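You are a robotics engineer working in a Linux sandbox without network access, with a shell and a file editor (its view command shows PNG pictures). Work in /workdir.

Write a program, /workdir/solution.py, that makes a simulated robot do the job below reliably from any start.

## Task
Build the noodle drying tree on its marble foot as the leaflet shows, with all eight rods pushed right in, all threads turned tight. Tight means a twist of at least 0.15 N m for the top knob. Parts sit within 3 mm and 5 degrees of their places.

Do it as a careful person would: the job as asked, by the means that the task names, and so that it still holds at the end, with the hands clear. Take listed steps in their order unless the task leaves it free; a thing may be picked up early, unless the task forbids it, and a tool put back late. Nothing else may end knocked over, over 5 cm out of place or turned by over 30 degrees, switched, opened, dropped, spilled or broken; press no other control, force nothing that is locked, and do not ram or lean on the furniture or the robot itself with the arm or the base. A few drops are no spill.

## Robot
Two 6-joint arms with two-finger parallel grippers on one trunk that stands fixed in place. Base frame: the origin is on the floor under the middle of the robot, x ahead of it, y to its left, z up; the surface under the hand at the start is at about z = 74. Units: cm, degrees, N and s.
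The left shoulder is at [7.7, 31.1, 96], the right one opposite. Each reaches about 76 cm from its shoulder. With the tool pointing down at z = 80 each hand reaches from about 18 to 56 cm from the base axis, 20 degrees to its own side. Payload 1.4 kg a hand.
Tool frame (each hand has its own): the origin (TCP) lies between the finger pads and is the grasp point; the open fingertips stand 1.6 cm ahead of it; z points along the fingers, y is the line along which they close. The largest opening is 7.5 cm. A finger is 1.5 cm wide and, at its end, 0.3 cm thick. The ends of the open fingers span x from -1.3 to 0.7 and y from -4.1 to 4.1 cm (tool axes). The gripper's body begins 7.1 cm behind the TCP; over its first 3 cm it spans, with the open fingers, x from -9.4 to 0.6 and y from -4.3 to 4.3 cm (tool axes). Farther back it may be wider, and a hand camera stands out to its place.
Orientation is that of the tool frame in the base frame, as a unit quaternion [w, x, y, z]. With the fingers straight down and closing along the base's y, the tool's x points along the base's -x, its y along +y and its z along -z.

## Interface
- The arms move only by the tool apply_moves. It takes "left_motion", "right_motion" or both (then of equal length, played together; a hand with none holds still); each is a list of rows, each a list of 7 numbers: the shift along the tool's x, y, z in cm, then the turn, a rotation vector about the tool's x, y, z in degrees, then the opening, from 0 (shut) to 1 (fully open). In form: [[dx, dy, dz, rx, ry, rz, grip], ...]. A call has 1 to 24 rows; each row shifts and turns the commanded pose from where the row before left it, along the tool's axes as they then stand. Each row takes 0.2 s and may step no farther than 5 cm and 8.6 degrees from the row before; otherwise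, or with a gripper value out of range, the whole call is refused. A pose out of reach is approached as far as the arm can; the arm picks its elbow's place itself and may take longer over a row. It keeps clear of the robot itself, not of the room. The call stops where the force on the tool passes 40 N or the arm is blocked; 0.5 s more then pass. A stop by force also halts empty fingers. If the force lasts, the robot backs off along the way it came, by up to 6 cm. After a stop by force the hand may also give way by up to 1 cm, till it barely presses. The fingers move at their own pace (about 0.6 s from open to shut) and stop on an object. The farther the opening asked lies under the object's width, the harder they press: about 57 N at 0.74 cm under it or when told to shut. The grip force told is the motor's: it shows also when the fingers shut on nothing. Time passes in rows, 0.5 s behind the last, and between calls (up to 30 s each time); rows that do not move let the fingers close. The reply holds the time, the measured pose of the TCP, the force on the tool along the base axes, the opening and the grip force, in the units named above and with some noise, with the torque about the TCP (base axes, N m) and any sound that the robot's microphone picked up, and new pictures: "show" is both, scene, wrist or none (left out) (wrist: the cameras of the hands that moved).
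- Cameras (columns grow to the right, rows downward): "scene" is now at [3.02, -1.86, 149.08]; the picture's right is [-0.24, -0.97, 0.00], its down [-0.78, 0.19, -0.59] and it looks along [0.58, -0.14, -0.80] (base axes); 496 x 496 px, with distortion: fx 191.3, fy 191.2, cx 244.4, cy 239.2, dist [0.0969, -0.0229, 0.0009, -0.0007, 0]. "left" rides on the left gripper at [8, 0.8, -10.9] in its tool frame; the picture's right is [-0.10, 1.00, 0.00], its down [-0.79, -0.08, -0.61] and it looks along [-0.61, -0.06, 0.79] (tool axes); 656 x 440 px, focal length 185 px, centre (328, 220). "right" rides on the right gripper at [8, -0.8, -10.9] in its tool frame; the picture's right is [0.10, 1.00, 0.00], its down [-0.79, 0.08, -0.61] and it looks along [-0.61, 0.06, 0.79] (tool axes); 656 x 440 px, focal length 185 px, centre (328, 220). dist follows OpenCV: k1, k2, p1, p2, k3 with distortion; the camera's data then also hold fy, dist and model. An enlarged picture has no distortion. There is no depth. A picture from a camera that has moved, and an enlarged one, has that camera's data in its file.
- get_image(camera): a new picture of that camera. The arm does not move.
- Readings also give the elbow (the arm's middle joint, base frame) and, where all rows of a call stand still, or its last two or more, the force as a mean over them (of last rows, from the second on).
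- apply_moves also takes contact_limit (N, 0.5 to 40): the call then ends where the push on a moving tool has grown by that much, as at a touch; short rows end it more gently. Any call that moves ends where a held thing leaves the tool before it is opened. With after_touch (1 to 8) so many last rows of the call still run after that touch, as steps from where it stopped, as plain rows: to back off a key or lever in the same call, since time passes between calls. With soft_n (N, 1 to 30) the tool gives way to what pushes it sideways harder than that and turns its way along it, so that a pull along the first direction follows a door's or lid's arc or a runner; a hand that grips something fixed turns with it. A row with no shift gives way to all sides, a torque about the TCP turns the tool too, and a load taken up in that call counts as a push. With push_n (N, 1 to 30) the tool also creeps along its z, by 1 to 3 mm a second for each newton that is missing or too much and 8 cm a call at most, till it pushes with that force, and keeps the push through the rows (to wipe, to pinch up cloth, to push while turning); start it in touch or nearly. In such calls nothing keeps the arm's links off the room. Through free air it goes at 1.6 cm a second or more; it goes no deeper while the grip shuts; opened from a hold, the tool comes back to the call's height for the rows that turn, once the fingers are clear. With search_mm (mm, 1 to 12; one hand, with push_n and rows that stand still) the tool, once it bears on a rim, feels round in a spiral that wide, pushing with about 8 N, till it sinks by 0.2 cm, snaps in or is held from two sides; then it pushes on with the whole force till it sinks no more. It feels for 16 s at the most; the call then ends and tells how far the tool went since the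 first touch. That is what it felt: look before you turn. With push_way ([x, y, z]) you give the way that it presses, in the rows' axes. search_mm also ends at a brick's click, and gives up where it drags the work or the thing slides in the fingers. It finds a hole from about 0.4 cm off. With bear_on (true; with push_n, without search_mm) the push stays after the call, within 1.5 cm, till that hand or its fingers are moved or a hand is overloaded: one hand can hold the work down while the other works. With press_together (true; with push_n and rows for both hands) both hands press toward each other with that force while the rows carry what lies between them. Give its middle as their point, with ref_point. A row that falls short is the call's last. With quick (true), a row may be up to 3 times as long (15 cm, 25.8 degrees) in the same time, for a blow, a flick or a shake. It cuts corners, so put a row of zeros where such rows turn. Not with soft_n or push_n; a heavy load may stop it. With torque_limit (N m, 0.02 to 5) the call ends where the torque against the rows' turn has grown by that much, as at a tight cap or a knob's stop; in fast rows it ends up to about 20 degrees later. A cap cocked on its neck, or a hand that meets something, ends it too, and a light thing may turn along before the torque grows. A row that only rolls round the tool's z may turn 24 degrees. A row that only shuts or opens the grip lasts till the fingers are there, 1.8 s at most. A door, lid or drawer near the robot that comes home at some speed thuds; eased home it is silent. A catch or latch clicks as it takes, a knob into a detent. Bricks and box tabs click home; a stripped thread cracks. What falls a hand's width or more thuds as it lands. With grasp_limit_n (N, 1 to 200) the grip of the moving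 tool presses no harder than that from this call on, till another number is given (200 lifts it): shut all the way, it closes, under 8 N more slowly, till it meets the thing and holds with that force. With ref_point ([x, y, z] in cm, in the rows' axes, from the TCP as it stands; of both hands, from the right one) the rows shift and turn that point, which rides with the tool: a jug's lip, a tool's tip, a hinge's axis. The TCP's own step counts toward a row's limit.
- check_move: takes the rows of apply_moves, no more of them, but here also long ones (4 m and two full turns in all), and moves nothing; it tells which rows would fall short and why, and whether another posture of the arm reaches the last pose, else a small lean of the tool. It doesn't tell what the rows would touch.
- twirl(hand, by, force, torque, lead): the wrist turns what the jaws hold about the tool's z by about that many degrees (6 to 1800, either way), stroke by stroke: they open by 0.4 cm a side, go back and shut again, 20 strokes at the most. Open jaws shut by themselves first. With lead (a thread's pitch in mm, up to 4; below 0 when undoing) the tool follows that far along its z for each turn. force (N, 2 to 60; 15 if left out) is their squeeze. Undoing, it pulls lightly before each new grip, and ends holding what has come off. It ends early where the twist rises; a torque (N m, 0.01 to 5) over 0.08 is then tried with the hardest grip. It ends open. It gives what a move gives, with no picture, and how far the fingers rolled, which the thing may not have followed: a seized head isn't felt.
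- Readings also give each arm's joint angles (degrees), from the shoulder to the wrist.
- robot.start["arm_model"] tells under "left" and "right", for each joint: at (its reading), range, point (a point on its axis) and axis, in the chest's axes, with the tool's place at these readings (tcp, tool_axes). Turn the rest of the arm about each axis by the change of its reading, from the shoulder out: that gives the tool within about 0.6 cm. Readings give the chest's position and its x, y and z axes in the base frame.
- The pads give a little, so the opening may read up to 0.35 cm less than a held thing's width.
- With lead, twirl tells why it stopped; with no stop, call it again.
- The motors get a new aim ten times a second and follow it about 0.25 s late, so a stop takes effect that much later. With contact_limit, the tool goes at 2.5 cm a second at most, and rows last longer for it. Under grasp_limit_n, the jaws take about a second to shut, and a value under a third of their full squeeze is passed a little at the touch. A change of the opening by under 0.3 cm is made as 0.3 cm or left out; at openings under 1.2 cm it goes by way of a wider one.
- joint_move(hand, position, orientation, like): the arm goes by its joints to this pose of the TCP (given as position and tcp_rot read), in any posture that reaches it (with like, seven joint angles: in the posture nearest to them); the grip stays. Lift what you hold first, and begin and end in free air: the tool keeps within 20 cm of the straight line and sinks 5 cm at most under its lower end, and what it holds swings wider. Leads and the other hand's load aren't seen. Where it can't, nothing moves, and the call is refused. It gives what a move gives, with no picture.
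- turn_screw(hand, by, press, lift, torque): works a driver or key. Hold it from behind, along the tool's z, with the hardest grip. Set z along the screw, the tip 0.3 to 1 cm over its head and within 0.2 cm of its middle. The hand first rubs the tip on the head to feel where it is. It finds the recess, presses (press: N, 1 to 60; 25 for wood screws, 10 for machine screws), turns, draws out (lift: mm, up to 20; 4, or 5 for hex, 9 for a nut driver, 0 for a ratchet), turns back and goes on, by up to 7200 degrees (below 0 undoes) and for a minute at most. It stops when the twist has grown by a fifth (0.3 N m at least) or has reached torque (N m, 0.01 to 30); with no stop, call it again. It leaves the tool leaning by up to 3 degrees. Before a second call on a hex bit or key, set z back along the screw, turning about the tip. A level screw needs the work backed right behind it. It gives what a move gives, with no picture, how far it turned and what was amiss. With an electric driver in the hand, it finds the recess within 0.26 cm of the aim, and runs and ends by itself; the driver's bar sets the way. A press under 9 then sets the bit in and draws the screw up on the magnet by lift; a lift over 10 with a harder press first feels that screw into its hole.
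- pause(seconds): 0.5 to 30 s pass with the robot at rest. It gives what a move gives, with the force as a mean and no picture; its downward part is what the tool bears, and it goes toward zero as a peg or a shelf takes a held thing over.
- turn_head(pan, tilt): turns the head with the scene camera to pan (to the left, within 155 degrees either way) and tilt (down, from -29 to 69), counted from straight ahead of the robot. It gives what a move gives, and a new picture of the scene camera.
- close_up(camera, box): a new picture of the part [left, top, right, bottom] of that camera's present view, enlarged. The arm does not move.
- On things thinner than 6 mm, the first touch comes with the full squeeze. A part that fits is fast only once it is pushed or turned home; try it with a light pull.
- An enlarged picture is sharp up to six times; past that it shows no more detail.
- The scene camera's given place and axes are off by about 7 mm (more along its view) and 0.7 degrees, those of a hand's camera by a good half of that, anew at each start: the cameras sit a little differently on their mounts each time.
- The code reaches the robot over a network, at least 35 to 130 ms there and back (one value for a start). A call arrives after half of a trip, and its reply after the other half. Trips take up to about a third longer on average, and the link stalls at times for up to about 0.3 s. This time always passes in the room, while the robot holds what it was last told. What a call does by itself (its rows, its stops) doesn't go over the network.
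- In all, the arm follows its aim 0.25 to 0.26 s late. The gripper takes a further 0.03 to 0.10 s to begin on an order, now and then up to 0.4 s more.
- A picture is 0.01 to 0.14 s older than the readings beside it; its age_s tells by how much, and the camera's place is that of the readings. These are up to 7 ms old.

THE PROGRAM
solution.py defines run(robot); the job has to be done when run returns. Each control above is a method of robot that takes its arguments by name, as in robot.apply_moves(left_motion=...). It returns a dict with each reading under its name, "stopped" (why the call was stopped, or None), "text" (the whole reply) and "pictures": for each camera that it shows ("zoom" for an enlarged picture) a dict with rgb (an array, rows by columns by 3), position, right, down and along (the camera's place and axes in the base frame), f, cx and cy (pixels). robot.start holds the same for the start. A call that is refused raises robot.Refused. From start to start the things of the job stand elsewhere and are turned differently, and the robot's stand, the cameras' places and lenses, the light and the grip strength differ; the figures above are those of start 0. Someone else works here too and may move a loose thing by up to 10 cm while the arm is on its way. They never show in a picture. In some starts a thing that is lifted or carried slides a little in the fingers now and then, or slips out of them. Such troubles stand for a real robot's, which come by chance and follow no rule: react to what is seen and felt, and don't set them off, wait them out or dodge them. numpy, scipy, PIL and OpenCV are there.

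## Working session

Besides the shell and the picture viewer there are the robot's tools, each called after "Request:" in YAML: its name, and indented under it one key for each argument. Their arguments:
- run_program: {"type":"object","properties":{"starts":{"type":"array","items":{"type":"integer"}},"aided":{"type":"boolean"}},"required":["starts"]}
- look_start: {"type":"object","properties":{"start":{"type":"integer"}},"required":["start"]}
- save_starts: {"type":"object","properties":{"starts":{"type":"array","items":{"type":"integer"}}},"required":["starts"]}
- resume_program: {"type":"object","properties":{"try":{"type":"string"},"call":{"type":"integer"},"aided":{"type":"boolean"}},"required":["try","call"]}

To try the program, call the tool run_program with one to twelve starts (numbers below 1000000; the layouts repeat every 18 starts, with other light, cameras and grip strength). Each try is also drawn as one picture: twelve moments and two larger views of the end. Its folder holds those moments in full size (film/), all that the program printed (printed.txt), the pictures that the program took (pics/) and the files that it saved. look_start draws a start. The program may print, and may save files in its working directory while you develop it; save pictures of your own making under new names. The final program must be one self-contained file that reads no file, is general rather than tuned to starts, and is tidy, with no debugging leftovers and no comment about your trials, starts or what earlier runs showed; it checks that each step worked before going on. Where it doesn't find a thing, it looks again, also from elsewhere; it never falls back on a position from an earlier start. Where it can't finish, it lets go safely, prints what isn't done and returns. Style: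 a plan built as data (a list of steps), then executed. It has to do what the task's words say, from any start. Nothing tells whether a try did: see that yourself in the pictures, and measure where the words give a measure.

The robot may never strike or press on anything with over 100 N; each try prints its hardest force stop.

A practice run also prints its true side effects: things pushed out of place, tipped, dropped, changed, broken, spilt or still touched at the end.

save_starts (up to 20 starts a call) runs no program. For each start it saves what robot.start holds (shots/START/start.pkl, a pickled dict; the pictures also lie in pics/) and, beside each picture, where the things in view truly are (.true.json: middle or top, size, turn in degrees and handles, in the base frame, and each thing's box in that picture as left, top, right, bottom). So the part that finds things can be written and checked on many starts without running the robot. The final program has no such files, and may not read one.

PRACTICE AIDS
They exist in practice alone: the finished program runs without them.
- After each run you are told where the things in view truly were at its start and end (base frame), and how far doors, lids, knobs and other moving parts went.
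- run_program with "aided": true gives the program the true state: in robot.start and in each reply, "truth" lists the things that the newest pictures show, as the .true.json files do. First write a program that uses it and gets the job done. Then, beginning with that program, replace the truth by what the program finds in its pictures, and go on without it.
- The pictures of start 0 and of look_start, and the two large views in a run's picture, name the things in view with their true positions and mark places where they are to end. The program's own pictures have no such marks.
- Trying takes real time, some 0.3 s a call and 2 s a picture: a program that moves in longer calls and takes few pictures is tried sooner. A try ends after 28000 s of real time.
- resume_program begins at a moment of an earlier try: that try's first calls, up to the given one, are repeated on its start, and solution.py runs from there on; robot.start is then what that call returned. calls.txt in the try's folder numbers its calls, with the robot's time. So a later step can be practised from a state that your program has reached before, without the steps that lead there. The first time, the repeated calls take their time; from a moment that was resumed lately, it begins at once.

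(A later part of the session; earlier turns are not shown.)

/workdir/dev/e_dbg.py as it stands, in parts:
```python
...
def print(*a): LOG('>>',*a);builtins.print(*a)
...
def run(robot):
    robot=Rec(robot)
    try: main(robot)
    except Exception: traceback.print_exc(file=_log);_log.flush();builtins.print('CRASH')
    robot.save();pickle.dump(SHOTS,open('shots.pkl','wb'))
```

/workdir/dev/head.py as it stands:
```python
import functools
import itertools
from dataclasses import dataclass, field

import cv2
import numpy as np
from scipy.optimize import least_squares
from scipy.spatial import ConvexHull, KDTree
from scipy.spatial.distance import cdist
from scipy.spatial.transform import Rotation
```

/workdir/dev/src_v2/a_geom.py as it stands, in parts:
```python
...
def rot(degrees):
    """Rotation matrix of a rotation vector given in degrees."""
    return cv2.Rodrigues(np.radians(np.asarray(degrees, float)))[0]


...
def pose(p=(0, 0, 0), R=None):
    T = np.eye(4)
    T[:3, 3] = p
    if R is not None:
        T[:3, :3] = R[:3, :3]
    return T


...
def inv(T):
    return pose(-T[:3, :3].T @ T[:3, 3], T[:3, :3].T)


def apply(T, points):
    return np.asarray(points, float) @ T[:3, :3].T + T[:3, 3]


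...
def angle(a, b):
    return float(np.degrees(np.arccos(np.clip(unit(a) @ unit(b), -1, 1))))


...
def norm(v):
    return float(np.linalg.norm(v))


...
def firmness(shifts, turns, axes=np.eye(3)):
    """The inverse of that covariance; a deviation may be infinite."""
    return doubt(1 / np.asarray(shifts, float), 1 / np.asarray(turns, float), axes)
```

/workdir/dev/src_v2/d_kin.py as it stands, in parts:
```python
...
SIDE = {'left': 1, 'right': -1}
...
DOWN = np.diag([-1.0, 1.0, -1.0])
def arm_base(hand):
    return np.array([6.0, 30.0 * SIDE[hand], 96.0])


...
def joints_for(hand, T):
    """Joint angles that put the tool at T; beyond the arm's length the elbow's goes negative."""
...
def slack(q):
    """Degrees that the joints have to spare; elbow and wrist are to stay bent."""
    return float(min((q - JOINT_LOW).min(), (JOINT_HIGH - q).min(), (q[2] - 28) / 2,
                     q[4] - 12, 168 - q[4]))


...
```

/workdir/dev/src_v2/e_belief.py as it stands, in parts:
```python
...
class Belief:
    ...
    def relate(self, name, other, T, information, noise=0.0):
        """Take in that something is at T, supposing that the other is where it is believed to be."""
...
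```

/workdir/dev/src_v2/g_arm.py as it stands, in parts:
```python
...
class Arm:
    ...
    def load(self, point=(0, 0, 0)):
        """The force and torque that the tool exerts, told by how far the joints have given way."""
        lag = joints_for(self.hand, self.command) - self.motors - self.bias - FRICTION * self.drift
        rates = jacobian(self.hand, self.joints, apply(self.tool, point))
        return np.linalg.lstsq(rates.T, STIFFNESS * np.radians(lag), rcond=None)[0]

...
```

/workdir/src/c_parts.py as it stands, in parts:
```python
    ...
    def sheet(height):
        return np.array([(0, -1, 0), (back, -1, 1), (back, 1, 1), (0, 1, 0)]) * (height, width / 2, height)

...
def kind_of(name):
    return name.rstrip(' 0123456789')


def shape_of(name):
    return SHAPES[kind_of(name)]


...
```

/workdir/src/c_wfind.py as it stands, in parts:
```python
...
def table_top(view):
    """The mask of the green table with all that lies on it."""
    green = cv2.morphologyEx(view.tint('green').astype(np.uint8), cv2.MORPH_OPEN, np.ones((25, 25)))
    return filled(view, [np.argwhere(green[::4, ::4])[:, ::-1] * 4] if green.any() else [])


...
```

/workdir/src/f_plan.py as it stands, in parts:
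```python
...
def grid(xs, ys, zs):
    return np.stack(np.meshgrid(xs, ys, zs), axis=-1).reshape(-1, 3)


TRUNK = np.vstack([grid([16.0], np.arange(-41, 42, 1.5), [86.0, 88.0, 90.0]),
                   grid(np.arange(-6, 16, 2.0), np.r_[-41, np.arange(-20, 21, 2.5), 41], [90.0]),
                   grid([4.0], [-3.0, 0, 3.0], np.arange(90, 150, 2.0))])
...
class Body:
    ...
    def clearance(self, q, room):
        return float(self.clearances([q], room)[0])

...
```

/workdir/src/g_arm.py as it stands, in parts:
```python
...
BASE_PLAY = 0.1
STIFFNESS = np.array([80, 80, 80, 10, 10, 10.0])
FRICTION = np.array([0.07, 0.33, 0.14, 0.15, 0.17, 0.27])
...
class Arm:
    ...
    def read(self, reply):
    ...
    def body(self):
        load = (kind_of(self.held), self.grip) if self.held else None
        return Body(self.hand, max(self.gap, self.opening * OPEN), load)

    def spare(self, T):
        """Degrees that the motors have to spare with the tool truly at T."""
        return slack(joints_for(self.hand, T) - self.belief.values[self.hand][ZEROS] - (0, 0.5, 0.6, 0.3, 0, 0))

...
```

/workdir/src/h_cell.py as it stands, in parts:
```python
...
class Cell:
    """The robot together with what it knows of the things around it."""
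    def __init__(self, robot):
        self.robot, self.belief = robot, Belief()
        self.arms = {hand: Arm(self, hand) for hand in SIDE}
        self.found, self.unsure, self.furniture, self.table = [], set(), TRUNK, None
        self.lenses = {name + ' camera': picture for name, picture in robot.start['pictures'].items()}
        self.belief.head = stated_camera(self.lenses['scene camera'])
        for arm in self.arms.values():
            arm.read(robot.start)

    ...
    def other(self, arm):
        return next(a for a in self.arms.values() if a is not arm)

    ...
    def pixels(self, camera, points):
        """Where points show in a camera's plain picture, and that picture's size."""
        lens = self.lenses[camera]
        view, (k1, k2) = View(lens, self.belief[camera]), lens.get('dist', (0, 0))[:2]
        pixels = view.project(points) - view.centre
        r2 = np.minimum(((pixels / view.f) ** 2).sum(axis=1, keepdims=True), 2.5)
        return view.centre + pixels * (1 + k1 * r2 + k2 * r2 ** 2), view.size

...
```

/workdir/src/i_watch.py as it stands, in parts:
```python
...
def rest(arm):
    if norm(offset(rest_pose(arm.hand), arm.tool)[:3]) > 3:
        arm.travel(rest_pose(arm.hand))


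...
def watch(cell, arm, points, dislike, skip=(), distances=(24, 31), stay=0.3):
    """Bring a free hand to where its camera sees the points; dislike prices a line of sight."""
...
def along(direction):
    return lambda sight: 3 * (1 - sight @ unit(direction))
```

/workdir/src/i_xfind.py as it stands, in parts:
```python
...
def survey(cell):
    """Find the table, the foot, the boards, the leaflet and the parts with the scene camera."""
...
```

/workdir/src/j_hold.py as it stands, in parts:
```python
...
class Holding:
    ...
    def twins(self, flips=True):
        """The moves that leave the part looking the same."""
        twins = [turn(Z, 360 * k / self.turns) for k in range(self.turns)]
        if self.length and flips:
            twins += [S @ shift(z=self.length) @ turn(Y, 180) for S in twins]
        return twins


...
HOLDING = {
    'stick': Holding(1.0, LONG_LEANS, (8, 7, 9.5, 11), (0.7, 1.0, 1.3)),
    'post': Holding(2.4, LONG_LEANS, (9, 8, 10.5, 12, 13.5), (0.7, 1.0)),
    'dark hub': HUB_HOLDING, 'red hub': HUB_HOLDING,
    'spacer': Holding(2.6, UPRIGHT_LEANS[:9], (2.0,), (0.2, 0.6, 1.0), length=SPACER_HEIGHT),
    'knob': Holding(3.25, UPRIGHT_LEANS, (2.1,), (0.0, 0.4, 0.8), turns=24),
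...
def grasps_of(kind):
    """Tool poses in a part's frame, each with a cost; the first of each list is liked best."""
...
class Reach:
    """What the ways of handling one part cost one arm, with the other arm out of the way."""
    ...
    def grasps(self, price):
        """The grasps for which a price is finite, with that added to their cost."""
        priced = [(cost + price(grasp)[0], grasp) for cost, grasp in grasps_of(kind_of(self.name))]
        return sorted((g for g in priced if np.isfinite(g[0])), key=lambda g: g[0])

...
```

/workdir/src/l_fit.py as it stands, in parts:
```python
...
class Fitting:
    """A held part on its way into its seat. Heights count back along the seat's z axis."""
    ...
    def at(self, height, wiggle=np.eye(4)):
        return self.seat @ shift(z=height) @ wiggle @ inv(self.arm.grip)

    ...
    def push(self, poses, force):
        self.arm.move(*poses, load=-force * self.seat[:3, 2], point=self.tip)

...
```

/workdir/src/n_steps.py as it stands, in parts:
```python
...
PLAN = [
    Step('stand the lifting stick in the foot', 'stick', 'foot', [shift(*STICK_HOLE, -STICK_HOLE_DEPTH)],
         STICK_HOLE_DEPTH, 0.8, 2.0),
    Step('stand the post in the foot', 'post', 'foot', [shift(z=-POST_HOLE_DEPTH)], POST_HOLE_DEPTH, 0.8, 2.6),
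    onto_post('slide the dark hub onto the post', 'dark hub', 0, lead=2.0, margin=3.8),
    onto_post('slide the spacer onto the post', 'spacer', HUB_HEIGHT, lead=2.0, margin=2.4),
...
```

```bash
cd /workdir; cat dev/e_common.py dev/e_dbg.py; cat dev/load.py; cat dev/sv.py; cat dev/t24.py
```

```text
import pickle
class Rec:
    def __init__(s,r): s.r=r; s.start=r.start; s.Refused=r.Refused; s.log=[('start',{},s.strip(r.start))]
    def strip(s,d):
        d=dict(d); d['pictures']={c:{k:v for k,v in p.items() if k!='rgb'} for c,p in d.get('pictures',{}).items()}; return d
    def __getattr__(s,n):
        def f(**kw):
            o=getattr(s.r,n)(**kw); s.log.append((n,kw,s.strip(o))); return o
        return f
    def save(s): pickle.dump(s.log,open('log.pkl','wb'))
import pickle,traceback,time,os,builtins
np.set_printoptions(precision=2,suppress=True,linewidth=200)
_n=[0];BASE=[0]
def CN(cell): return BASE[0]+len(getattr(cell.robot,'log',[0]))-1
def _dots(im,view,sh,T,c):
    for u in view.project(apply(T,view.visible(sh,T)[0])):
        cv2.circle(im,tuple(np.round(u*16).astype(int).tolist()),12,c,-1,cv2.LINE_AA,4)
def _shot(self,view):
    if not hasattr(view,'saved'):
        view.saved=1;SHOTS.append(dict(call=getattr(view,'call',None),cam=view.name,camera=view.camera,poses={n:self.belief[n] for n in self.things+list(SIDE)},gaps={h:a.gap for h,a in self.arms.items()}))
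def _note(self,view,name,fit,prior):
    _n[0]+=1
    im=view.rgb.copy();sh=shape_of(name)
    _dots(im,view,sh,prior,(255,0,255));_dots(im,view,sh,fit.pose,(0,255,255))
    cv2.putText(im,f'{_n[0]} {name} {fit.support:.2f} c{CN(self)}',(5,20),0,.6,(255,255,0),2)
    if view.size[0]<700: cv2.imwrite(f'fit_{_n[0]:03d}.jpg',im[...,::-1],[1,85])
    _shot(self,view)
    LOG(f'  fit{_n[0]} c{CN(self)} {view.name[:5]} {name} sup {fit.support:.2f} n {fit.count} d',offset(fit.pose,prior))
def _note_search(self,plan,sharp,name,mark,T):
    _n[0]+=1;view=sharp or plan;im=view.rgb.copy();_shot(self,view)
    if T is not None: _dots(im,view,shape_of(name),T,(0,255,255))
    cv2.putText(im,f'{_n[0]} SEARCH {name} {mark:.2f} c{CN(self)}',(5,20),0,.6,(255,255,0),2)
    if sharp or CN(self)>40 or name=='spacer': cv2.imwrite(f'fit_{_n[0]:03d}.jpg',im[...,::-1],[1,85])
    LOG(f' search{_n[0]} c{CN(self)} {view.name[:5]} {name} mark {mark:.2f}',*(() if T is None else (apply(T,shape_of(name).middle),'tilt',round(angle(T[:3,2],Z)))))
SHOTS=[]
Cell.note=_note;Cell.note_search=_note_search
_log=open('dbg.txt','w')
def LOG(*a): builtins.print(*a,file=_log,flush=True)
def print(*a): LOG('>>',*a);builtins.print(*a)
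def extra(r): return [l for l in r['text'].split('\n') if not l.startswith(('left_','right_','time','chest','head','left joints','right joints'))]
_call=Cell.call
def _logged(self,control,**kw):
    r=_call(self,control,**kw);self.last=r if 'time' in r else getattr(self,'last',None)
    if control not in('close_up','get_image','turn_head','pause') and (extra(r) or r['stopped']): LOG(f'  ! c{CN(self)}',r['stopped'],extra(r))
    return r
Cell.call=_logged
_zoom=Cell.zoom
def _z(self,*a):
    v=_zoom(self,*a);v.call=CN(self);return v
Cell.zoom=_z
def show(arm,tag,*more):
    r=arm.cell.last
    LOG(f'c{CN(arm.cell)} t{r["time"]:.0f} cpu{time.process_time():.0f}',tag,arm.hand,'p',arm.tool[:3,3],'F',arm.force,'gap',arm.gap,*more)
def checkpoint(c,tag):
    st=dict(call=CN(c),belief=vars(c.belief),arms={h:{k:v for k,v in vars(a).items() if k not in('cell','belief')} for h,a in c.arms.items()},
        cell={k:v for k,v in vars(c).items() if k not in('robot','belief','arms','last','table')},table=c.table.points if c.table else None)
    pickle.dump(st,open(f'ck_{CN(c)}.pkl','wb'));LOG('== checkpoint',tag,'call',CN(c))
def restore(robot,path):
    st=pickle.load(open(path,'rb'));c=Cell.__new__(Cell);vars(c).update(st['cell']);c.robot=robot;c.table=Convex(st['table'])
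    c.belief=Belief();vars(c.belief).update(st['belief']);c.arms={h:Arm(c,h) for h in SIDE}
    for h,a in c.arms.items(): vars(a).update(st['arms'][h])
    BASE[0]=st['call'];c.last=robot.start;return c
def miss(f): return offset(inv(f.seat)@f.belief[f.name],np.eye(4))
def _after(owner,name,g):
    old=owner[name] if isinstance(owner,dict) else getattr(owner,name)
    def new(*a,**k):
        r=old(*a,**k);g(r,*a,**k);return r
    owner.__setitem__(name,new) if isinstance(owner,dict) else setattr(owner,name,new)
def _before(owner,name,g):
    old=owner[name] if isinstance(owner,dict) else getattr(owner,name)
    def new(*a,**k):
        g(*a,**k);return old(*a,**k)
    owner.__setitem__(name,new) if isinstance(owner,dict) else setattr(owner,name,new)
_G=globals()
_after(Fitting,'push',lambda r,f,p,force:show(f.arm,f' push {force:.1f} n{len(p)}',miss(f)))
_after(Fitting,'line_up',lambda r,f:show(f.arm,'lined',miss(f),'doubt',np.sqrt(np.diag(f.belief.doubt(f.name,f.step.base)))))
_after(Fitting,'check',lambda r,f,*a:show(f.arm,'CHECK '+f.name,miss(f),'doubt',np.sqrt(np.diag(f.belief.doubt(f.name,f.step.base)))[:3]))
_after(Screwing,'twist',lambda r,f,a:show(a,f'twist {r:.2f}',a.cell.last[a.hand+'_finger_force']))
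_before(_G,'take',lambda c,ch:LOG(f'TAKE c{CN(c)} cpu{time.process_time():.0f}',ch.name,ch.arm.hand,f'cost {ch.cost:.2f}',ch.grasp[:3,3],'lean',round(angle(ch.grasp[:3,2],-Z)*np.sign(ch.grasp[0,2]))))
_after(_G,'take',lambda r,c,ch:show(ch.arm,'taken',offset(ch.arm.grip,inv(ch.grasp))))
_before(_G,'set_down',lambda c,a,p:LOG('SET DOWN',a.held,p[:3,3],p[:3,2]))
_before(_G,'fit_one',lambda c,st,seat:checkpoint(c,st.part+' '+str([k for k,s in enumerate(st.seats) if s is seat])))
_run=run
def main(robot): _run(robot)
def run(robot):
    robot=Rec(robot)
    try: main(robot)
    except Exception: traceback.print_exc(file=_log);_log.flush();builtins.print('CRASH')
    robot.save();pickle.dump(SHOTS,open('shots.pkl','wb'))
import glob,json,pickle,os
exec(open('/workdir/dev/head.py').read())
for _f in sorted(glob.glob('/workdir/src/*.py')):
    exec(compile(open(_f).read(),_f,'exec'))
from PIL import Image
np.set_printoptions(precision=3,suppress=True,linewidth=170)
def loadpic(path):
    d=json.load(open(path[:-4]+'.json')); d['rgb']=np.array(Image.open(path).convert('RGB')); return d
def rawcam(p):
    R=np.column_stack([p['right'],p['down'],p['along']]); u,_,v=np.linalg.svd(R); return pose(p['position'],u@v)
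def loadview(path):
    p=loadpic(path); return View(p,rawcam(p))
def draw(view,items,scale=1):
    im=cv2.resize(view.rgb,None,fx=scale,fy=scale,interpolation=cv2.INTER_CUBIC)
    for k,(shape,T) in enumerate(items):
        pts,_=view.visible(shape,T)
        for u in view.project(apply(T,pts)):
            cv2.circle(im,tuple(np.round(((u+.5)*scale-.5)*16).astype(int).tolist()),14,[(0,255,255),(255,0,255),(255,255,0),(0,255,0)][k%4],-1,cv2.LINE_AA,4)
    return im
def sheet(ims,out='/tmp/a.png',cols=3,scale=1,flip=False):
    ims=[cv2.resize(i[::-1,::-1] if flip else i,None,fx=scale,fy=scale,interpolation=cv2.INTER_AREA) for i in ims]
    h=max(i.shape[0] for i in ims);w=max(i.shape[1] for i in ims);cols=min(cols,len(ims))
    M=np.zeros((h*((len(ims)+cols-1)//cols),w*cols,3),np.uint8)
    for k,i in enumerate(ims): M[h*(k//cols):h*(k//cols)+i.shape[0],w*(k%cols):w*(k%cols)+i.shape[1]]=i
    Image.fromarray(M).save(out)
def loadrun(run):
    """list of (index,name,kw,reading,{cam:pic})"""
    log=pickle.load(open(f'{run}/log.pkl','rb'))
    files={}
    for f in sorted(glob.glob(f'{run}/pics/*.png')):
        files.setdefault(os.path.basename(f)[4:-4] if os.path.basename(f)[3]=='_' else os.path.basename(f)[5:-4],[]).append(f)
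    for k in files: files[k].sort(key=lambda f:int(os.path.basename(f).split('_')[0]))
    out=[];last=None
    for i,(n,kw,d) in enumerate(log):
        if 'right_position' in d: last=d
        pics={c:files[c].pop(0) for c in d['pictures']}
        out.append((i,n,kw,last,pics))
    return out
def dimfit(make,dims,free,obs,iters=3,reach=3,verbose=True):
    """obs: list of [views,T]; fits dims[free] and every T"""
    dims=dict(dims)
    for it in range(iters):
        sh=make(**dims); data=[]
        for o in obs:
            o[1]=refine(o[0],sh,o[1],o[1],firmness(1,5),(reach,2,1.2)).pose
            for v in o[0]:
                pts,tg=v.visible(sh,o[1]); px,nr=v.trace(o[1],pts,tg)
                if len(pts)==0: continue
                g,w=nearest_edges(v,px,nr,reach); data.append((o,v,px+nr*g[:,None],nr,w,pts))
        def res(sh):
            r=[]
            for o,v,m,nr,w,p0 in data:
                pts,tg=sh.outline(apply(inv(o[1]),v.camera[:3,3])); px,n2=v.trace(o[1],pts,tg)
                D=np.linalg.norm(p0[:,None]-pts[None],axis=2)+3*(1-np.abs(nr@n2.T)); j=D.argmin(1)
                r.append(((m-px[j])*n2[j]).sum(1)*np.sign((nr*n2[j]).sum(1)))
            return np.concatenate(r)
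        r0=res(sh); Jd=np.array([(r0-res(make(**{**dims,k:dims[k]+.01})))/.01 for k in free]).T
        Jd[np.abs(Jd)>400]=0
        Jp=np.zeros((len(r0),6*len(obs)));a=0
        for o,v,m,nr,w,p0 in data:
            k=[x is o for x in obs].index(True); Jp[a:a+len(w),6*k:6*k+6]=v.rates(o[1],p0,nr); a+=len(w)
        J=np.hstack([Jd,Jp]);w=np.concatenate([d[4] for d in data]);x=np.zeros(J.shape[1])
        for _ in range(10):
            t=w/(1+((r0-J@x)/(reach*.4))**2)**2; H=J.T@(J*t[:,None])+np.eye(len(x))*1e-1; x=np.linalg.solve(H,J.T@(t*r0))
        for i,k in enumerate(free): dims[k]+=x[i]
        for k,o in enumerate(obs): o[1]=nudged(o[1],x[len(free)+6*k:][:6])
        sd=np.sqrt(np.diag(np.linalg.inv(H)))
        if verbose and it==iters-1: print({k:(round(float(dims[k]),3),round(float(sd[i]),3)) for i,k in enumerate(free)},'rms',np.sqrt((t*(r0-J@x)**2).sum()/t.sum()).round(2))
    return dims
def shots(run):
    """call -> (view, shot)"""
    S=pickle.load(open(f'{run}/shots.pkl','rb'));log=pickle.load(open(f'{run}/log.pkl','rb'))
    files=sorted(glob.glob(f'{run}/pics/*_zoom.png'),key=lambda f:int(os.path.basename(f).split('_')[0]))
    calls=[i for i,(n,kw,d) in enumerate(log) if 'zoom' in d['pictures']]
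    base=S[0]['call']-min(calls,key=lambda c:abs(c-S[0]['call'])) if S[0]['call'] not in calls else 0
    m=dict(zip(calls,files));out={}
    for s in S:
        if s['call'] in m:
            v=View(loadpic(m[s['call']]),s['camera'],s['cam'])
            v.screens=[(gripper_shape(round(s['gaps'][h],1)),s['poses'][h],.3) for h in SIDE]
            out[s['call']]=(v,s)
    return out
exec(open('/workdir/dev/load.py').read())
def plan_view(views, low, high, scale=12.0):
    eye = views[0].camera[:3, 3]
    size = np.round((np.array(high) - low) * scale).astype(int)[::-1]
    picture = {'rgb': np.zeros((size[1], size[0], 3), np.uint8), 'f': scale * (eye[2] - 75),
               'cx': (high[1] - eye[1]) * scale, 'cy': (high[0] - eye[0]) * scale}
    plan = View(picture, frame(eye, -Z, -Y), views[0].name)
    rays = plan.ray(np.stack(np.meshgrid(*map(np.arange, size)), axis=-1).astype(float))
    for view in views:
        pixels = view.project(eye + 100 * rays)
        seen = view.inside(pixels)
        plan.rgb[seen] = cv2.remap(view.rgb, pixels.astype(np.float32), None, cv2.INTER_CUBIC)[seen]
    return plan
def survey(k,run='015'):
    d=glob.glob(f'/workdir/runs/{run}_start{k}')[0]
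    vs=[loadview(f) for f in sorted(glob.glob(d+'/pics/*zoom.png'))]
    sc=[v for v in vs if v.size[0]==v.size[1]];hd=[v for v in vs if v.size[0]!=v.size[1]]
    return plan_view(sc,(14,-76),(80,58)),hd,json.load(open(f'/workdir/shots/{k%18}/pics/000_scene.true.json'))['things']
KS=(0,1,4,5,7,8,10,16)
if __name__=='__main__':
    P=[survey(k) for k in KS]
    sheet([p[0].rgb for p in P[:2]],'/tmp/a.png',1,1)
    sheet([p[0].rgb for p in P[2:]],'/tmp/b.png',2,.55)
exec(open('/workdir/dev/sv.py').read().split("if __name")[0])
import time,sys
plan_view=view_from_above
PLATE=Shape();PLATE.solids.append(block((-7,16.2),(-40,40),(87,90)))
NAMES={'foot':'marble foot','post':'noodle post','stick':'lifting stick','spacer':'hub spacer','knob':'top knob','rod':'drying rod'}
ims=[]
for k in map(int,sys.argv[1:]):
    v,h,truth=survey(k);top=table_top(v);v.screens=[(PLATE,np.eye(4),.2)];items=[];print('start',k);room=Room(None,[])
    def got(name,T):
        items.append((shape_of(name),T));cross_out(v,name,T);room.slabs+=[(T@S,h) for S,h in shape_of(name).slabs]
        if 'board' not in name: v.screens.append((shape_of(name),T,.05))
    for name in ['foot','leaflet','post board','rod board','stick','red hub','dark hub','knob','post','spacer','spacer','rod','knob']:
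        t=time.time();m,T=search(v,name,top,room)
        if T is None: print(' ',name,'none',end=';');continue
        if name=='post board' and T[0,1]<0: T=T@turn(Z,180)
        C=shape_of(name).corners();c=apply(T,(C.min(0)+C.max(0))/2)
        tr=[x for x in truth if x['name']==NAMES.get(name,name)]
        e=min([(norm(c-x['centre']),(c-x['centre']).round(1),x['tilt']) for x in tr],key=lambda z:z[0],default=(0,0,0))
        print(f'  {name} {m:.2f} t{time.time()-t:.1f}',e[1],f'tilt {angle(T[:3,2],Z):.0f}/{e[2]}',end=';')
        got(name,T)
        if name=='rod board':
            for S in RACK+[RACK[2]@shift(y=1.7)]:
                _,m,U=sighting(v,'rod',T@S);print(f' {m:.2f}',end='');got('rod',U)
    print();v.screens=[];ims.append(draw(v,items))
sheet(ims,'/tmp/a.png',1 if len(ims)<3 else 2,1 if len(ims)<3 else .55)
```

```bash
cd /workdir; timeout 550 python3 dev/t24.py 0 1 4 5 2>&1 | tail -20
```

```text
start 0
  foot 0.95 t4.0 [ 0.4 -0.4  0.7] tilt 0/0;  leaflet 0.91 t3.0 0 tilt 0/0;  post board 0.83 t1.5 [ 0.6 -0.4  0.8] tilt 1/0;  rod board 0.85 t1.4 0 tilt 0/0; 0.51 0.67 0.54 0.45 0.67 0.63 0.48 0.54 0.32  stick 0.75 t0.6 [ 0.9 -0.7  0.4] tilt 90/90;  red hub 0.90 t0.9 [ 0.6 -0.6  0.8] tilt 1/0;  dark hub 0.92 t2.9 [ 0.7 -0.6  0.5] tilt 1/0;  knob 0.82 t2.0 [ 0.9 -0.8  0.6] tilt 85/0;  post 0.66 t3.0 [ 0.6 -0.4  0.9] tilt 89/90;  spacer 0.97 t5.1 [ 0.5 -0.5  1. ] tilt 2/0;  spacer 0.46 t4.7 [ 28.  101.6  -0.9] tilt 71/0;  rod 0.59 t1.4 [22.8 34.  -1.9] tilt 90/90;  knob 0.49 t1.3 [26.  99.4 -1.2] tilt 98/0;
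start 1
  foot 0.89 t1.9 [ 0.4 -0.2  0.8] tilt 1/0;  leaflet 0.90 t1.2 0 tilt 0/0;  post board 0.82 t2.1 0 tilt 1/0;  rod board 0.96 t2.0 [ 0.2 -0.3  0.7] tilt 0/0; 0.52 0.76 0.64 0.70 0.77 0.63 0.61 0.69 0.39  stick 0.71 t0.5 [ 0.8 -0.4  0.4] tilt 90/90;  red hub 0.88 t1.1 [ 0.7 -0.4  0.8] tilt 1/0;  dark hub 0.81 t2.3 [ 0.5 -0.3  0.7] tilt 2/0;  knob 0.83 t1.9 [ 1.1 -1.   0.3] tilt 80/78;  post 0.67 t4.6 [ 0.6 -0.2  0.9] tilt 90/90;  spacer 0.92 t7.4 [ 0.7 -0.3  0.6] tilt 3/0;  spacer 0.55 t7.7 [35.9  1.7 -1.5] tilt 100/0;  rod 0.36 t2.9 [ -4.  -25.    2.1] tilt 90/90;  knob 0.25 t1.3 [ 24.9 111.    0.5] tilt 27/78;
start 4
  foot 0.97 t3.0 [-0.2 -1.8  0. ] tilt 0/0;  leaflet 0.93 t1.6 0 tilt 0/0;  post board 0.74 t2.3 [-0.2 -1.8  0.1] tilt 0/0;  rod board 0.98 t1.7 0 tilt 0/0; 0.58 0.69 0.73 0.66 0.75 0.80 0.83 0.79 0.31  stick 0.73 t0.4 [ 0.1 -2.  -0.5] tilt 89/90;  red hub 0.92 t0.9 [-0.3 -1.7  0.2] tilt 0/0;  dark hub 0.91 t1.5 [-0.2 -1.8  0.1] tilt 2/0;  knob 0.77 t1.1 [-0.1 -2.2 -0.1] tilt 108/79;  post 0.70 t3.1 [-0.3 -1.7  0.3] tilt 90/90;  spacer 0.94 t5.7 [-0.3 -1.6  0.3] tilt 90/90;  spacer 0.53 t6.4 [19.1 21.9  3.5] tilt 11/90;  rod 0.44 t2.3 [ 27.6 -17.4  -1.9] tilt 91/90;  knob 0.33 t0.8 [-24.1 -14.6   0. ] tilt 83/79;
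start 5
  foot 0.96 t3.2 [ 0.8 -0.1 -1.4] tilt 0/0;  leaflet 0.88 t2.5 0 tilt 0/0;  post board 0.55 t1.9 0 tilt 0/0;  rod board 0.95 t1.7 [ 0.8 -0.3 -1. ] tilt 0/0; 0.64 0.76 0.60 0.58 0.82 0.53 0.59 0.79 0.35  stick 0.81 t0.5 [ 0.6  0.1 -1.4] tilt 91/90;  red hub 0.93 t1.6 [ 0.7  0.1 -1.4] tilt 1/0;  dark hub 0.82 t1.7 [ 0.8  0.1 -1.2] tilt 16/16;  knob 0.72 t1.6 [ 0.7  0.3 -1.4] tilt 1/0;  post 0.76 t3.5 [ 0.6  0.1 -1.3] tilt 88/90;  spacer 0.86 t4.9 [ 0.6  0.3 -1.1] tilt 1/0;  spacer 0.55 t4.4 [54.8 43.3 -0.9] tilt 70/0;  rod 0.48 t1.4 [-0.5  1.1 -1.7] tilt 91/90;  knob 0.28 t0.5 [ -5.6 -17.4  -0.6] tilt 101/0;
```

```bash
cd /workdir; ls runs; ls runs/015_start0 runs/015_start0/pics | head -80; python3 - <<'E'
import json,pickle
t=json.load(open('shots/5/pics/000_scene.true.json'))
for x in t['things']: print(x)
s=pickle.load(open('shots/5/start.pkl','rb'));print(s.keys())
E
```

```text
002_start1
003_start0
004_start0
005_start0
006_start13
007_start0
008_start0
009_start0
010_start14
010_start2
011_start2
012_start0
012_start2
013_start0
013_start2
014_start0
014_start2
015_start0
015_start1
015_start10
015_start16
015_start4
015_start5
015_start7
015_start8
016_start3
016_start6
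017_start3
018_start3
019_start3
runs/015_start0:
calls.txt
dbg.txt
film
film.png
log.pkl
pics
printed.txt
shots.pkl
solution.py
truth.pkl

runs/015_start0/pics:
000_left.json
000_left.png
000_right.json
000_right.png
000_scene.json
000_scene.png
006_zoom.json
006_zoom.png
007_zoom.json
007_zoom.png
008_zoom.json
008_zoom.png
009_zoom.json
009_zoom.png
010_zoom.json
010_zoom.png
011_zoom.json
011_zoom.png
012_zoom.json
012_zoom.png
013_zoom.json
013_zoom.png
014_zoom.json
014_zoom.png
016_zoom.json
016_zoom.png
017_zoom.json
017_zoom.png
018_zoom.json
018_zoom.png
019_zoom.json
019_zoom.png
020_zoom.json
020_zoom.png
021_zoom.json
021_zoom.png
022_scene.json
022_scene.png
024_zoom.json
024_zoom.png
027_zoom.json
027_zoom.png
{'name': 'marble foot', 'centre': [38.8, 11.3, 75.6], 'size': [15.0, 15.0, 3.2], 'yaw': -78.0, 'tilt': 0, 'foot_top_z': [74.0, 77.2], 'box': [216, 209, 251, 243]}
{'name': 'noodle post', 'centre': [43.6, -20.7, 76.2], 'size': [2.4, 2.4, 24.9], 'yaw': -92.0, 'tilt': 90, 'foot_top_z': [75.0, 77.4], 'box': [280, 217, 334, 231]}
{'name': 'dark hub', 'centre': [24.8, -4.7, 76.1], 'size': [6.0, 6.0, 2.6], 'yaw': 169.0, 'tilt': 16, 'foot_top_z': [74.0, 78.3], 'box': [257, 251, 274, 268]}
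{'name': 'hub spacer', 'centre': [20.9, -30.3, 76.7], 'size': [2.6, 2.6, 3.4], 'yaw': -95.0, 'tilt': 0, 'foot_top_z': [75.0, 78.4], 'box': [325, 273, 336, 283]}
{'name': 'red hub', 'centre': [22.3, -15.4, 76.3], 'size': [6.0, 6.0, 2.6], 'yaw': 155.0, 'tilt': 0, 'foot_top_z': [75.0, 77.6], 'box': [282, 260, 301, 279]}
{'name': 'drying rod', 'centre': [21.5, 33.1, 76.3], 'size': [1.0, 1.0, 14.0], 'yaw': 10.0, 'tilt': 90, 'foot_top_z': [75.8, 76.8], 'box': [156, 253, 192, 257]}
{'name': 'drying rod', 'centre': [24.9, 33.7, 76.3], 'size': [1.0, 1.0, 14.0], 'yaw': 10.0, 'tilt': 90, 'foot_top_z': [75.8, 76.8], 'box': [158, 246, 192, 249]}
{'name': 'drying rod', 'centre': [28.2, 34.4, 76.3], 'size': [1.0, 1.0, 14.0], 'yaw': 10.0, 'tilt': 90, 'foot_top_z': [75.8, 76.8], 'box': [158, 238, 193, 242]}
{'name': 'drying rod', 'centre': [31.6, 35.0, 76.3], 'size': [1.0, 1.0, 14.0], 'yaw': 10.0, 'tilt': 90, 'foot_top_z': [75.8, 76.8], 'box': [160, 231, 193, 234]}
{'name': 'drying rod', 'centre': [34.9, 35.6, 76.3], 'size': [1.0, 1.0, 14.0], 'yaw': 10.0, 'tilt': 90, 'foot_top_z': [75.8, 76.8], 'box': [161, 224, 194, 227]}
{'name': 'drying rod', 'centre': [38.2, 36.2, 76.3], 'size': [1.0, 1.0, 14.0], 'yaw': 10.0, 'tilt': 90, 'foot_top_z': [75.8, 76.8], 'box': [162, 218, 195, 221]}
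{'name': 'drying rod', 'centre': [41.6, 36.8, 76.3], 'size': [1.0, 1.0, 14.0], 'yaw': 10.0, 'tilt': 90, 'foot_top_z': [75.8, 76.8], 'box': [163, 211, 195, 214]}
{'name': 'drying rod', 'centre': [44.9, 37.4, 76.3], 'size': [1.0, 1.0, 14.0], 'yaw': 10.0, 'tilt': 90, 'foot_top_z': [75.8, 76.8], 'box': [164, 205, 196, 208]}
{'name': 'lifting stick', 'centre': [38.2, -19.2, 76.3], 'size': [1.0, 1.0, 14.0], 'yaw': -82.0, 'tilt': 90, 'foot_top_z': [75.8, 76.8], 'box': [285, 231, 319, 239]}
{'name': 'top knob', 'centre': [26.6, -31.6, 76.7], 'size': [3.4, 3.4, 3.4], 'yaw': 177.0, 'tilt': 0, 'foot_top_z': [75.0, 78.4], 'box': [328, 260, 339, 269]}
{'name': 'rod board', 'centre': [33.2, 35.3, 75.1], 'size': [19.0, 28.0, 2.2], 'yaw': -80.0, 'tilt': 0, 'foot_top_z': [74.0, 76.2], 'box': [151, 203, 202, 262]}
dict_keys(['stopped', 'text', 'time', 'left_position', 'left_tcp_rot', 'left_wrist_force', 'left_ft_torque', 'left_finger_gap', 'left_finger_force', 'left_joint angles', 'left_elbow', 'right_position', 'right_tcp_rot', 'right_wrist_force', 'right_ft_torque', 'right_finger_gap', 'right_finger_force', 'right_joint angles', 'right_elbow', 'chest position', 'chest axes', 'head pan, tilt', 'pictures', 'arm_model'])
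```

```bash
cd /workdir; cat > dev/mock.py <<'E'
import sys,time,traceback,copy
exec(open('/workdir/dev/sv.py').read().split("if __name")[0].replace('def survey','def stored'))
plan_view=view_from_above
FRICTION[:]=0;STIFFNESS[:]=1e5;BASE_PLAY=0.0
class Mock:
    class Refused(Exception): pass
    def __init__(s,k):
        s.start=pickle.load(open(f'/workdir/shots/{k%18}/start.pkl','rb'));s.t=0;s.width={h:0 for h in SIDE};s.gap={h:7.5 for h in SIDE};s.T={};s.pics=0;s.n=0
        for h in SIDE:
            w,*xyz=s.start[h+'_tcp_rot'];s.T[h]=pose(s.start[h+'_position'],Rotation.from_quat([*xyz,w]).as_matrix())
    def reply(s):
        r={'stopped':None,'text':'','time':s.t};s.n+=1
        for h in SIDE:
            x,y,z,w=Rotation.from_matrix(s.T[h][:3,:3]).as_quat()
            r.update({h+'_position':s.T[h][:3,3].copy(),h+'_tcp_rot':[w,x,y,z],h+'_finger_gap':s.gap[h],h+'_wrist_force':[0,0,0],h+'_ft_torque':[0,0,.3]})
        return r
    def apply_moves(s,**kw):
        for h in SIDE:
            rows=kw.get(h+'_motion',[])
            assert len(rows)<=24
            for row in rows:
                assert norm(row[:3])<=5 and norm(row[3:6])<=8.6,row
                s.T[h]=s.T[h]@pose(row[:3],rot(row[3:6]));s.t+=.2
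                if row[6]*7.5>s.width[h]: s.width[h]=0
                s.gap[h]=max(row[6]*7.5,s.width[h])
                sl=slack(joints_for(h,s.T[h]))
                if sl<-1: print('   !! slack',h,round(sl,1))
        s.t+=.6;return s.reply()
    def pause(s,seconds): s.t+=seconds;return s.reply()
def _sfa(cell):
    for arm in cell.arms.values(): rest(arm)
    p=stored(K)[0];p.name='scene camera';p.bend=inv(cell.belief['scene camera'])@p.camera;return p
scene_from_above=_sfa
def _look(self,camera,*names,points=None,margin=1.5):
    self.robot.pics+=1
    if points is not None: self.pixels(camera,points)
    for n in names:
        self.belief.relate(n,camera,self.belief[n],firmness(.05,.3))
    return list(names)
Cell.look=_look;Cell.calibrate_hand=lambda s,a:True
class V: pass
def _scan(cell,name,middle,radius):
    points = middle + grid((-radius, radius), (-radius, radius), [0])
    for arm in sorted(cell.arms.values(), key=lambda a: norm(arm_base(a.hand) - middle)):
        if not arm.held:
            rest(cell.other(arm))
            if watch(cell, arm, np.vstack([points, [middle] * 4]), along(-Z), skip=[name], stay=0):
                cell.robot.pics+=1;print('  inspect',name,arm.hand);return True
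    print('  !! cannot inspect',name);return False
scan=_scan
_co=close_on
def close_on(arm,name,squeeze=200):
    arm.cell.robot.width[arm.hand]=HOLDING[kind_of(name)].width-.1;_co(arm,name,squeeze)
_take=take
def take(c,ch):
    print(f'TAKE t{c.robot.t:.0f} cpu{time.process_time():.0f}',ch.name,ch.arm.hand,f'cost {ch.cost:.2f}',ch.grasp[:3,3],'lean',round(angle(ch.grasp[:3,2],-Z)*np.sign(ch.grasp[0,2])),flush=True);_take(c,ch)
_sd=set_down
def set_down(c,a,p): print('  SET DOWN',a.held,p[:3,3],p[:3,2]);_sd(c,a,p)
def _sh(self):
    self.push([self.at(0)],1);return True
Fitting.slide_home=_sh
_ls=longest_swing
if __name__=='__main__':
  for K in map(int,sys.argv[1:]):
    print('=== start',K);m=Mock(K)
    try: run(m)
    except Exception: traceback.print_exc()
    print('time',round(m.t),'pics',m.pics,'calls',m.n,'cpu',round(time.process_time()))
E
timeout 560 python3 dev/mock.py 0 2>&1 | tail -60
```

```text
=== start 0
  inspect stick right
TAKE t36 cpu39 stick right cost 2.78 [-1.178  0.     8.549] lean 65
Done: stand the lifting stick in the foot.
  inspect post left
Stopped: the post lies where it cannot be taken.
Not done: stand the post in the foot.
Not done: slide the dark hub onto the post.
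Not done: slide the spacer onto the post.
Not done: slide the red hub onto the post.
Not done: screw the knob on tight.
Not done: push four rods into the dark hub.
Not done: push four rods into the red hub.
time 86 pics 16 calls 34 cpu 42
```

```bash
cd /workdir; cat > dev/t27.py <<'E'
exec(open('/workdir/dev/mock.py').read().split("if __name")[0] if False else open('/workdir/dev/mock.py').read().rsplit("if __name__",1)[0])
K=int(sys.argv[1]);m=Mock(K);cell=Cell(m);survey(cell)
pickle.dump((vars(cell.belief),cell.found,cell.furniture,cell.table.points),open(f'/tmp/sv{K}.pkl','wb'))
for n in cell.things: print(n,apply(cell.belief[n],shape_of(n).middle),cell.belief[n][:3,2],cell.belief[n][:3,0])
print(len(cell.furniture),len(TRUNK))
name='post';step=PLAN[1];seat=cell.belief['foot']@step.seats[0]
for arm in cell.arms.values():
    r=Reach(cell,arm,name)
    print(arm.hand,len(grasps_of(name)),len(r.grasps(functools.partial(r.fitting,seat,step.stroke))),len(r.grasps(functools.partial(r.taking,cell.belief[name]))))
    for c,g in grasps_of(name)[:12]:
        print(g[:3,3],[ (round(arm.spare(T)),round(r.body.clearance(joints_for(arm.hand,T),r.room),2),T[2,:3].round(2)) for T in [cell.belief[name]@S@g for S in r.holding.twins()] if T[2,2]<0.1 and abs(T[2,1])<.45])
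E
python3 dev/t27.py 0
```

```text
foot [49.255 -6.896 75.605] [-0. -0.  1.] [-0.077 -0.997 -0.   ]
post board [ 43.55  -34.657  74.475] [ 0.    -0.001  1.   ] [-0.009 -1.    -0.001]
rod board [44.293 20.067 74.487] [ 0.001 -0.     1.   ] [0.08  0.997 0.   ]
leaflet [ 66.153 -38.651  76.539] [0.    0.001 1.   ] [ 0.979 -0.203  0.   ]
rod 1 [55.723 18.994 76.289] [ 0.089  0.996 -0.011] [0.001 0.011 1.   ]
rod 2 [52.691 19.381 76.429] [ 0.085  0.996 -0.005] [0.    0.005 1.   ]
rod 3 [49.261 19.627 76.388] [ 0.087  0.996 -0.004] [0.    0.004 1.   ]
rod 4 [46.054 19.996 76.418] [0.077 0.997 0.003] [-0.    -0.003  1.   ]
rod 5 [42.561 20.197 76.441] [ 0.085  0.996 -0.006] [0.    0.006 1.   ]
rod 6 [39.139 20.467 76.375] [ 0.085  0.996 -0.003] [0.    0.003 1.   ]
rod 7 [35.681 20.714 76.345] [ 0.088  0.996 -0.004] [0.    0.004 1.   ]
rod 8 [32.535 21.081 76.37 ] [0.077 0.997 0.001] [-0.    -0.001  1.   ]
stick [ 48.412 -31.937  75.758] [-0.011 -1.    -0.002] [ 0.013  0.002 -1.   ]
red hub [ 31.781 -38.965  76.146] [0.003 0.009 1.   ] [-0.008  1.    -0.009]
dark hub [ 36.588 -28.735  75.969] [-0.007  0.     1.   ] [0.714 0.7   0.005]
knob [ 48.985 -45.786  76.145] [ 0.758 -0.648  0.078] [ 0.059 -0.051 -0.997]
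post [20.76  -6.27  75.204] [-0.018 -1.    -0.001] [-0.014  0.001 -1.   ]
spacer [ 34.635 -47.805  76.73 ] [0.009 0.024 1.   ] [ 0.833  0.553 -0.021]
467 467
left 104 36 0
[-0.634  0.     9.296] [(12, -0.45, array([ 0.42, -0.01, -0.91]))]
[-0.906  0.     9.423] [(11, -0.49, array([ 0.42, -0.01, -0.91]))]
[-0.634  0.     8.296] [(14, -0.62, array([ 0.42, -0.01, -0.91]))]
[-0.906  0.     8.423] [(14, -0.66, array([ 0.42, -0.01, -0.91]))]
[-0.634  0.    10.796] [(7, -0.45, array([ 0.42, -0.01, -0.91]))]
[-0.906  0.    10.923] [(6, -0.48, array([ 0.42, -0.01, -0.91]))]
[-0.634  0.    12.296] [(1, -0.44, array([ 0.42, -0.01, -0.91]))]
[-0.906  0.    12.423] [(0, -0.48, array([ 0.42, -0.01, -0.91]))]
[-0.634  0.    13.796] [(-17, -0.73, array([ 0.42, -0.01, -0.91]))]
[-0.906  0.    13.923] [(-19, -0.54, array([ 0.42, -0.01, -0.91]))]
[-0.848  0.     9.53 ] [(-2, -0.54, array([ 0.53, -0.01, -0.85]))]
[-0.848  0.     8.53 ] [(2, -0.66, array([ 0.53, -0.01, -0.85]))]
right 104 44 0
[-0.634  0.     9.296] [(-23, -0.88, array([ 0.42, -0.01, -0.91]))]
[-0.906  0.     9.423] [(-23, -0.81, array([ 0.42, -0.01, -0.91]))]
[-0.634  0.     8.296] [(-25, -0.68, array([ 0.42, -0.01, -0.91]))]
[-0.906  0.     8.423] [(-24, -0.67, array([ 0.42, -0.01, -0.91]))]
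[-0.634  0.    10.796] [(-20, -1.06, array([ 0.42, -0.01, -0.91]))]
[-0.906  0.    10.923] [(-20, -0.98, array([ 0.42, -0.01, -0.91]))]
[-0.634  0.    12.296] [(-17, -0.93, array([ 0.42, -0.01, -0.91]))]
[-0.906  0.    12.423] [(-17, -0.91, array([ 0.42, -0.01, -0.91]))]
[-0.634  0.    13.796] [(-14, -0.73, array([ 0.42, -0.01, -0.91]))]
[-0.906  0.    13.923] [(-13, -0.71, array([ 0.42, -0.01, -0.91]))]
[-0.848  0.     9.53 ] [(-22, -1.0, array([ 0.53, -0.01, -0.85]))]
[-0.848  0.     8.53 ] [(-24, -1.44, array([ 0.53, -0.01, -0.85]))]
```

View /workdir/start0/pics/000_scene.png

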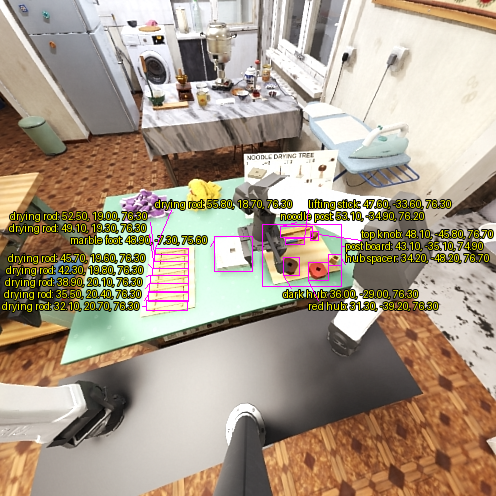

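```bash
cd /workdir; cat > dev/t28.py <<'E'
exec(open('/workdir/dev/sv.py').read().split("if __name")[0])
plan_view=view_from_above
ims=[]
for k in (0,1,4,5,7,8,10,16):
    v=survey(k)[0];top=table_top(v);im=v.rgb.copy()
    cv2.drawContours(im,cv2.findContours(np.uint8(top),0,1)[0],-1,(255,0,255),3);ims.append(im)
sheet(ims,'/tmp/a.png',2,.5)
E
python3 dev/t28.py
```

```text
(no output)
```

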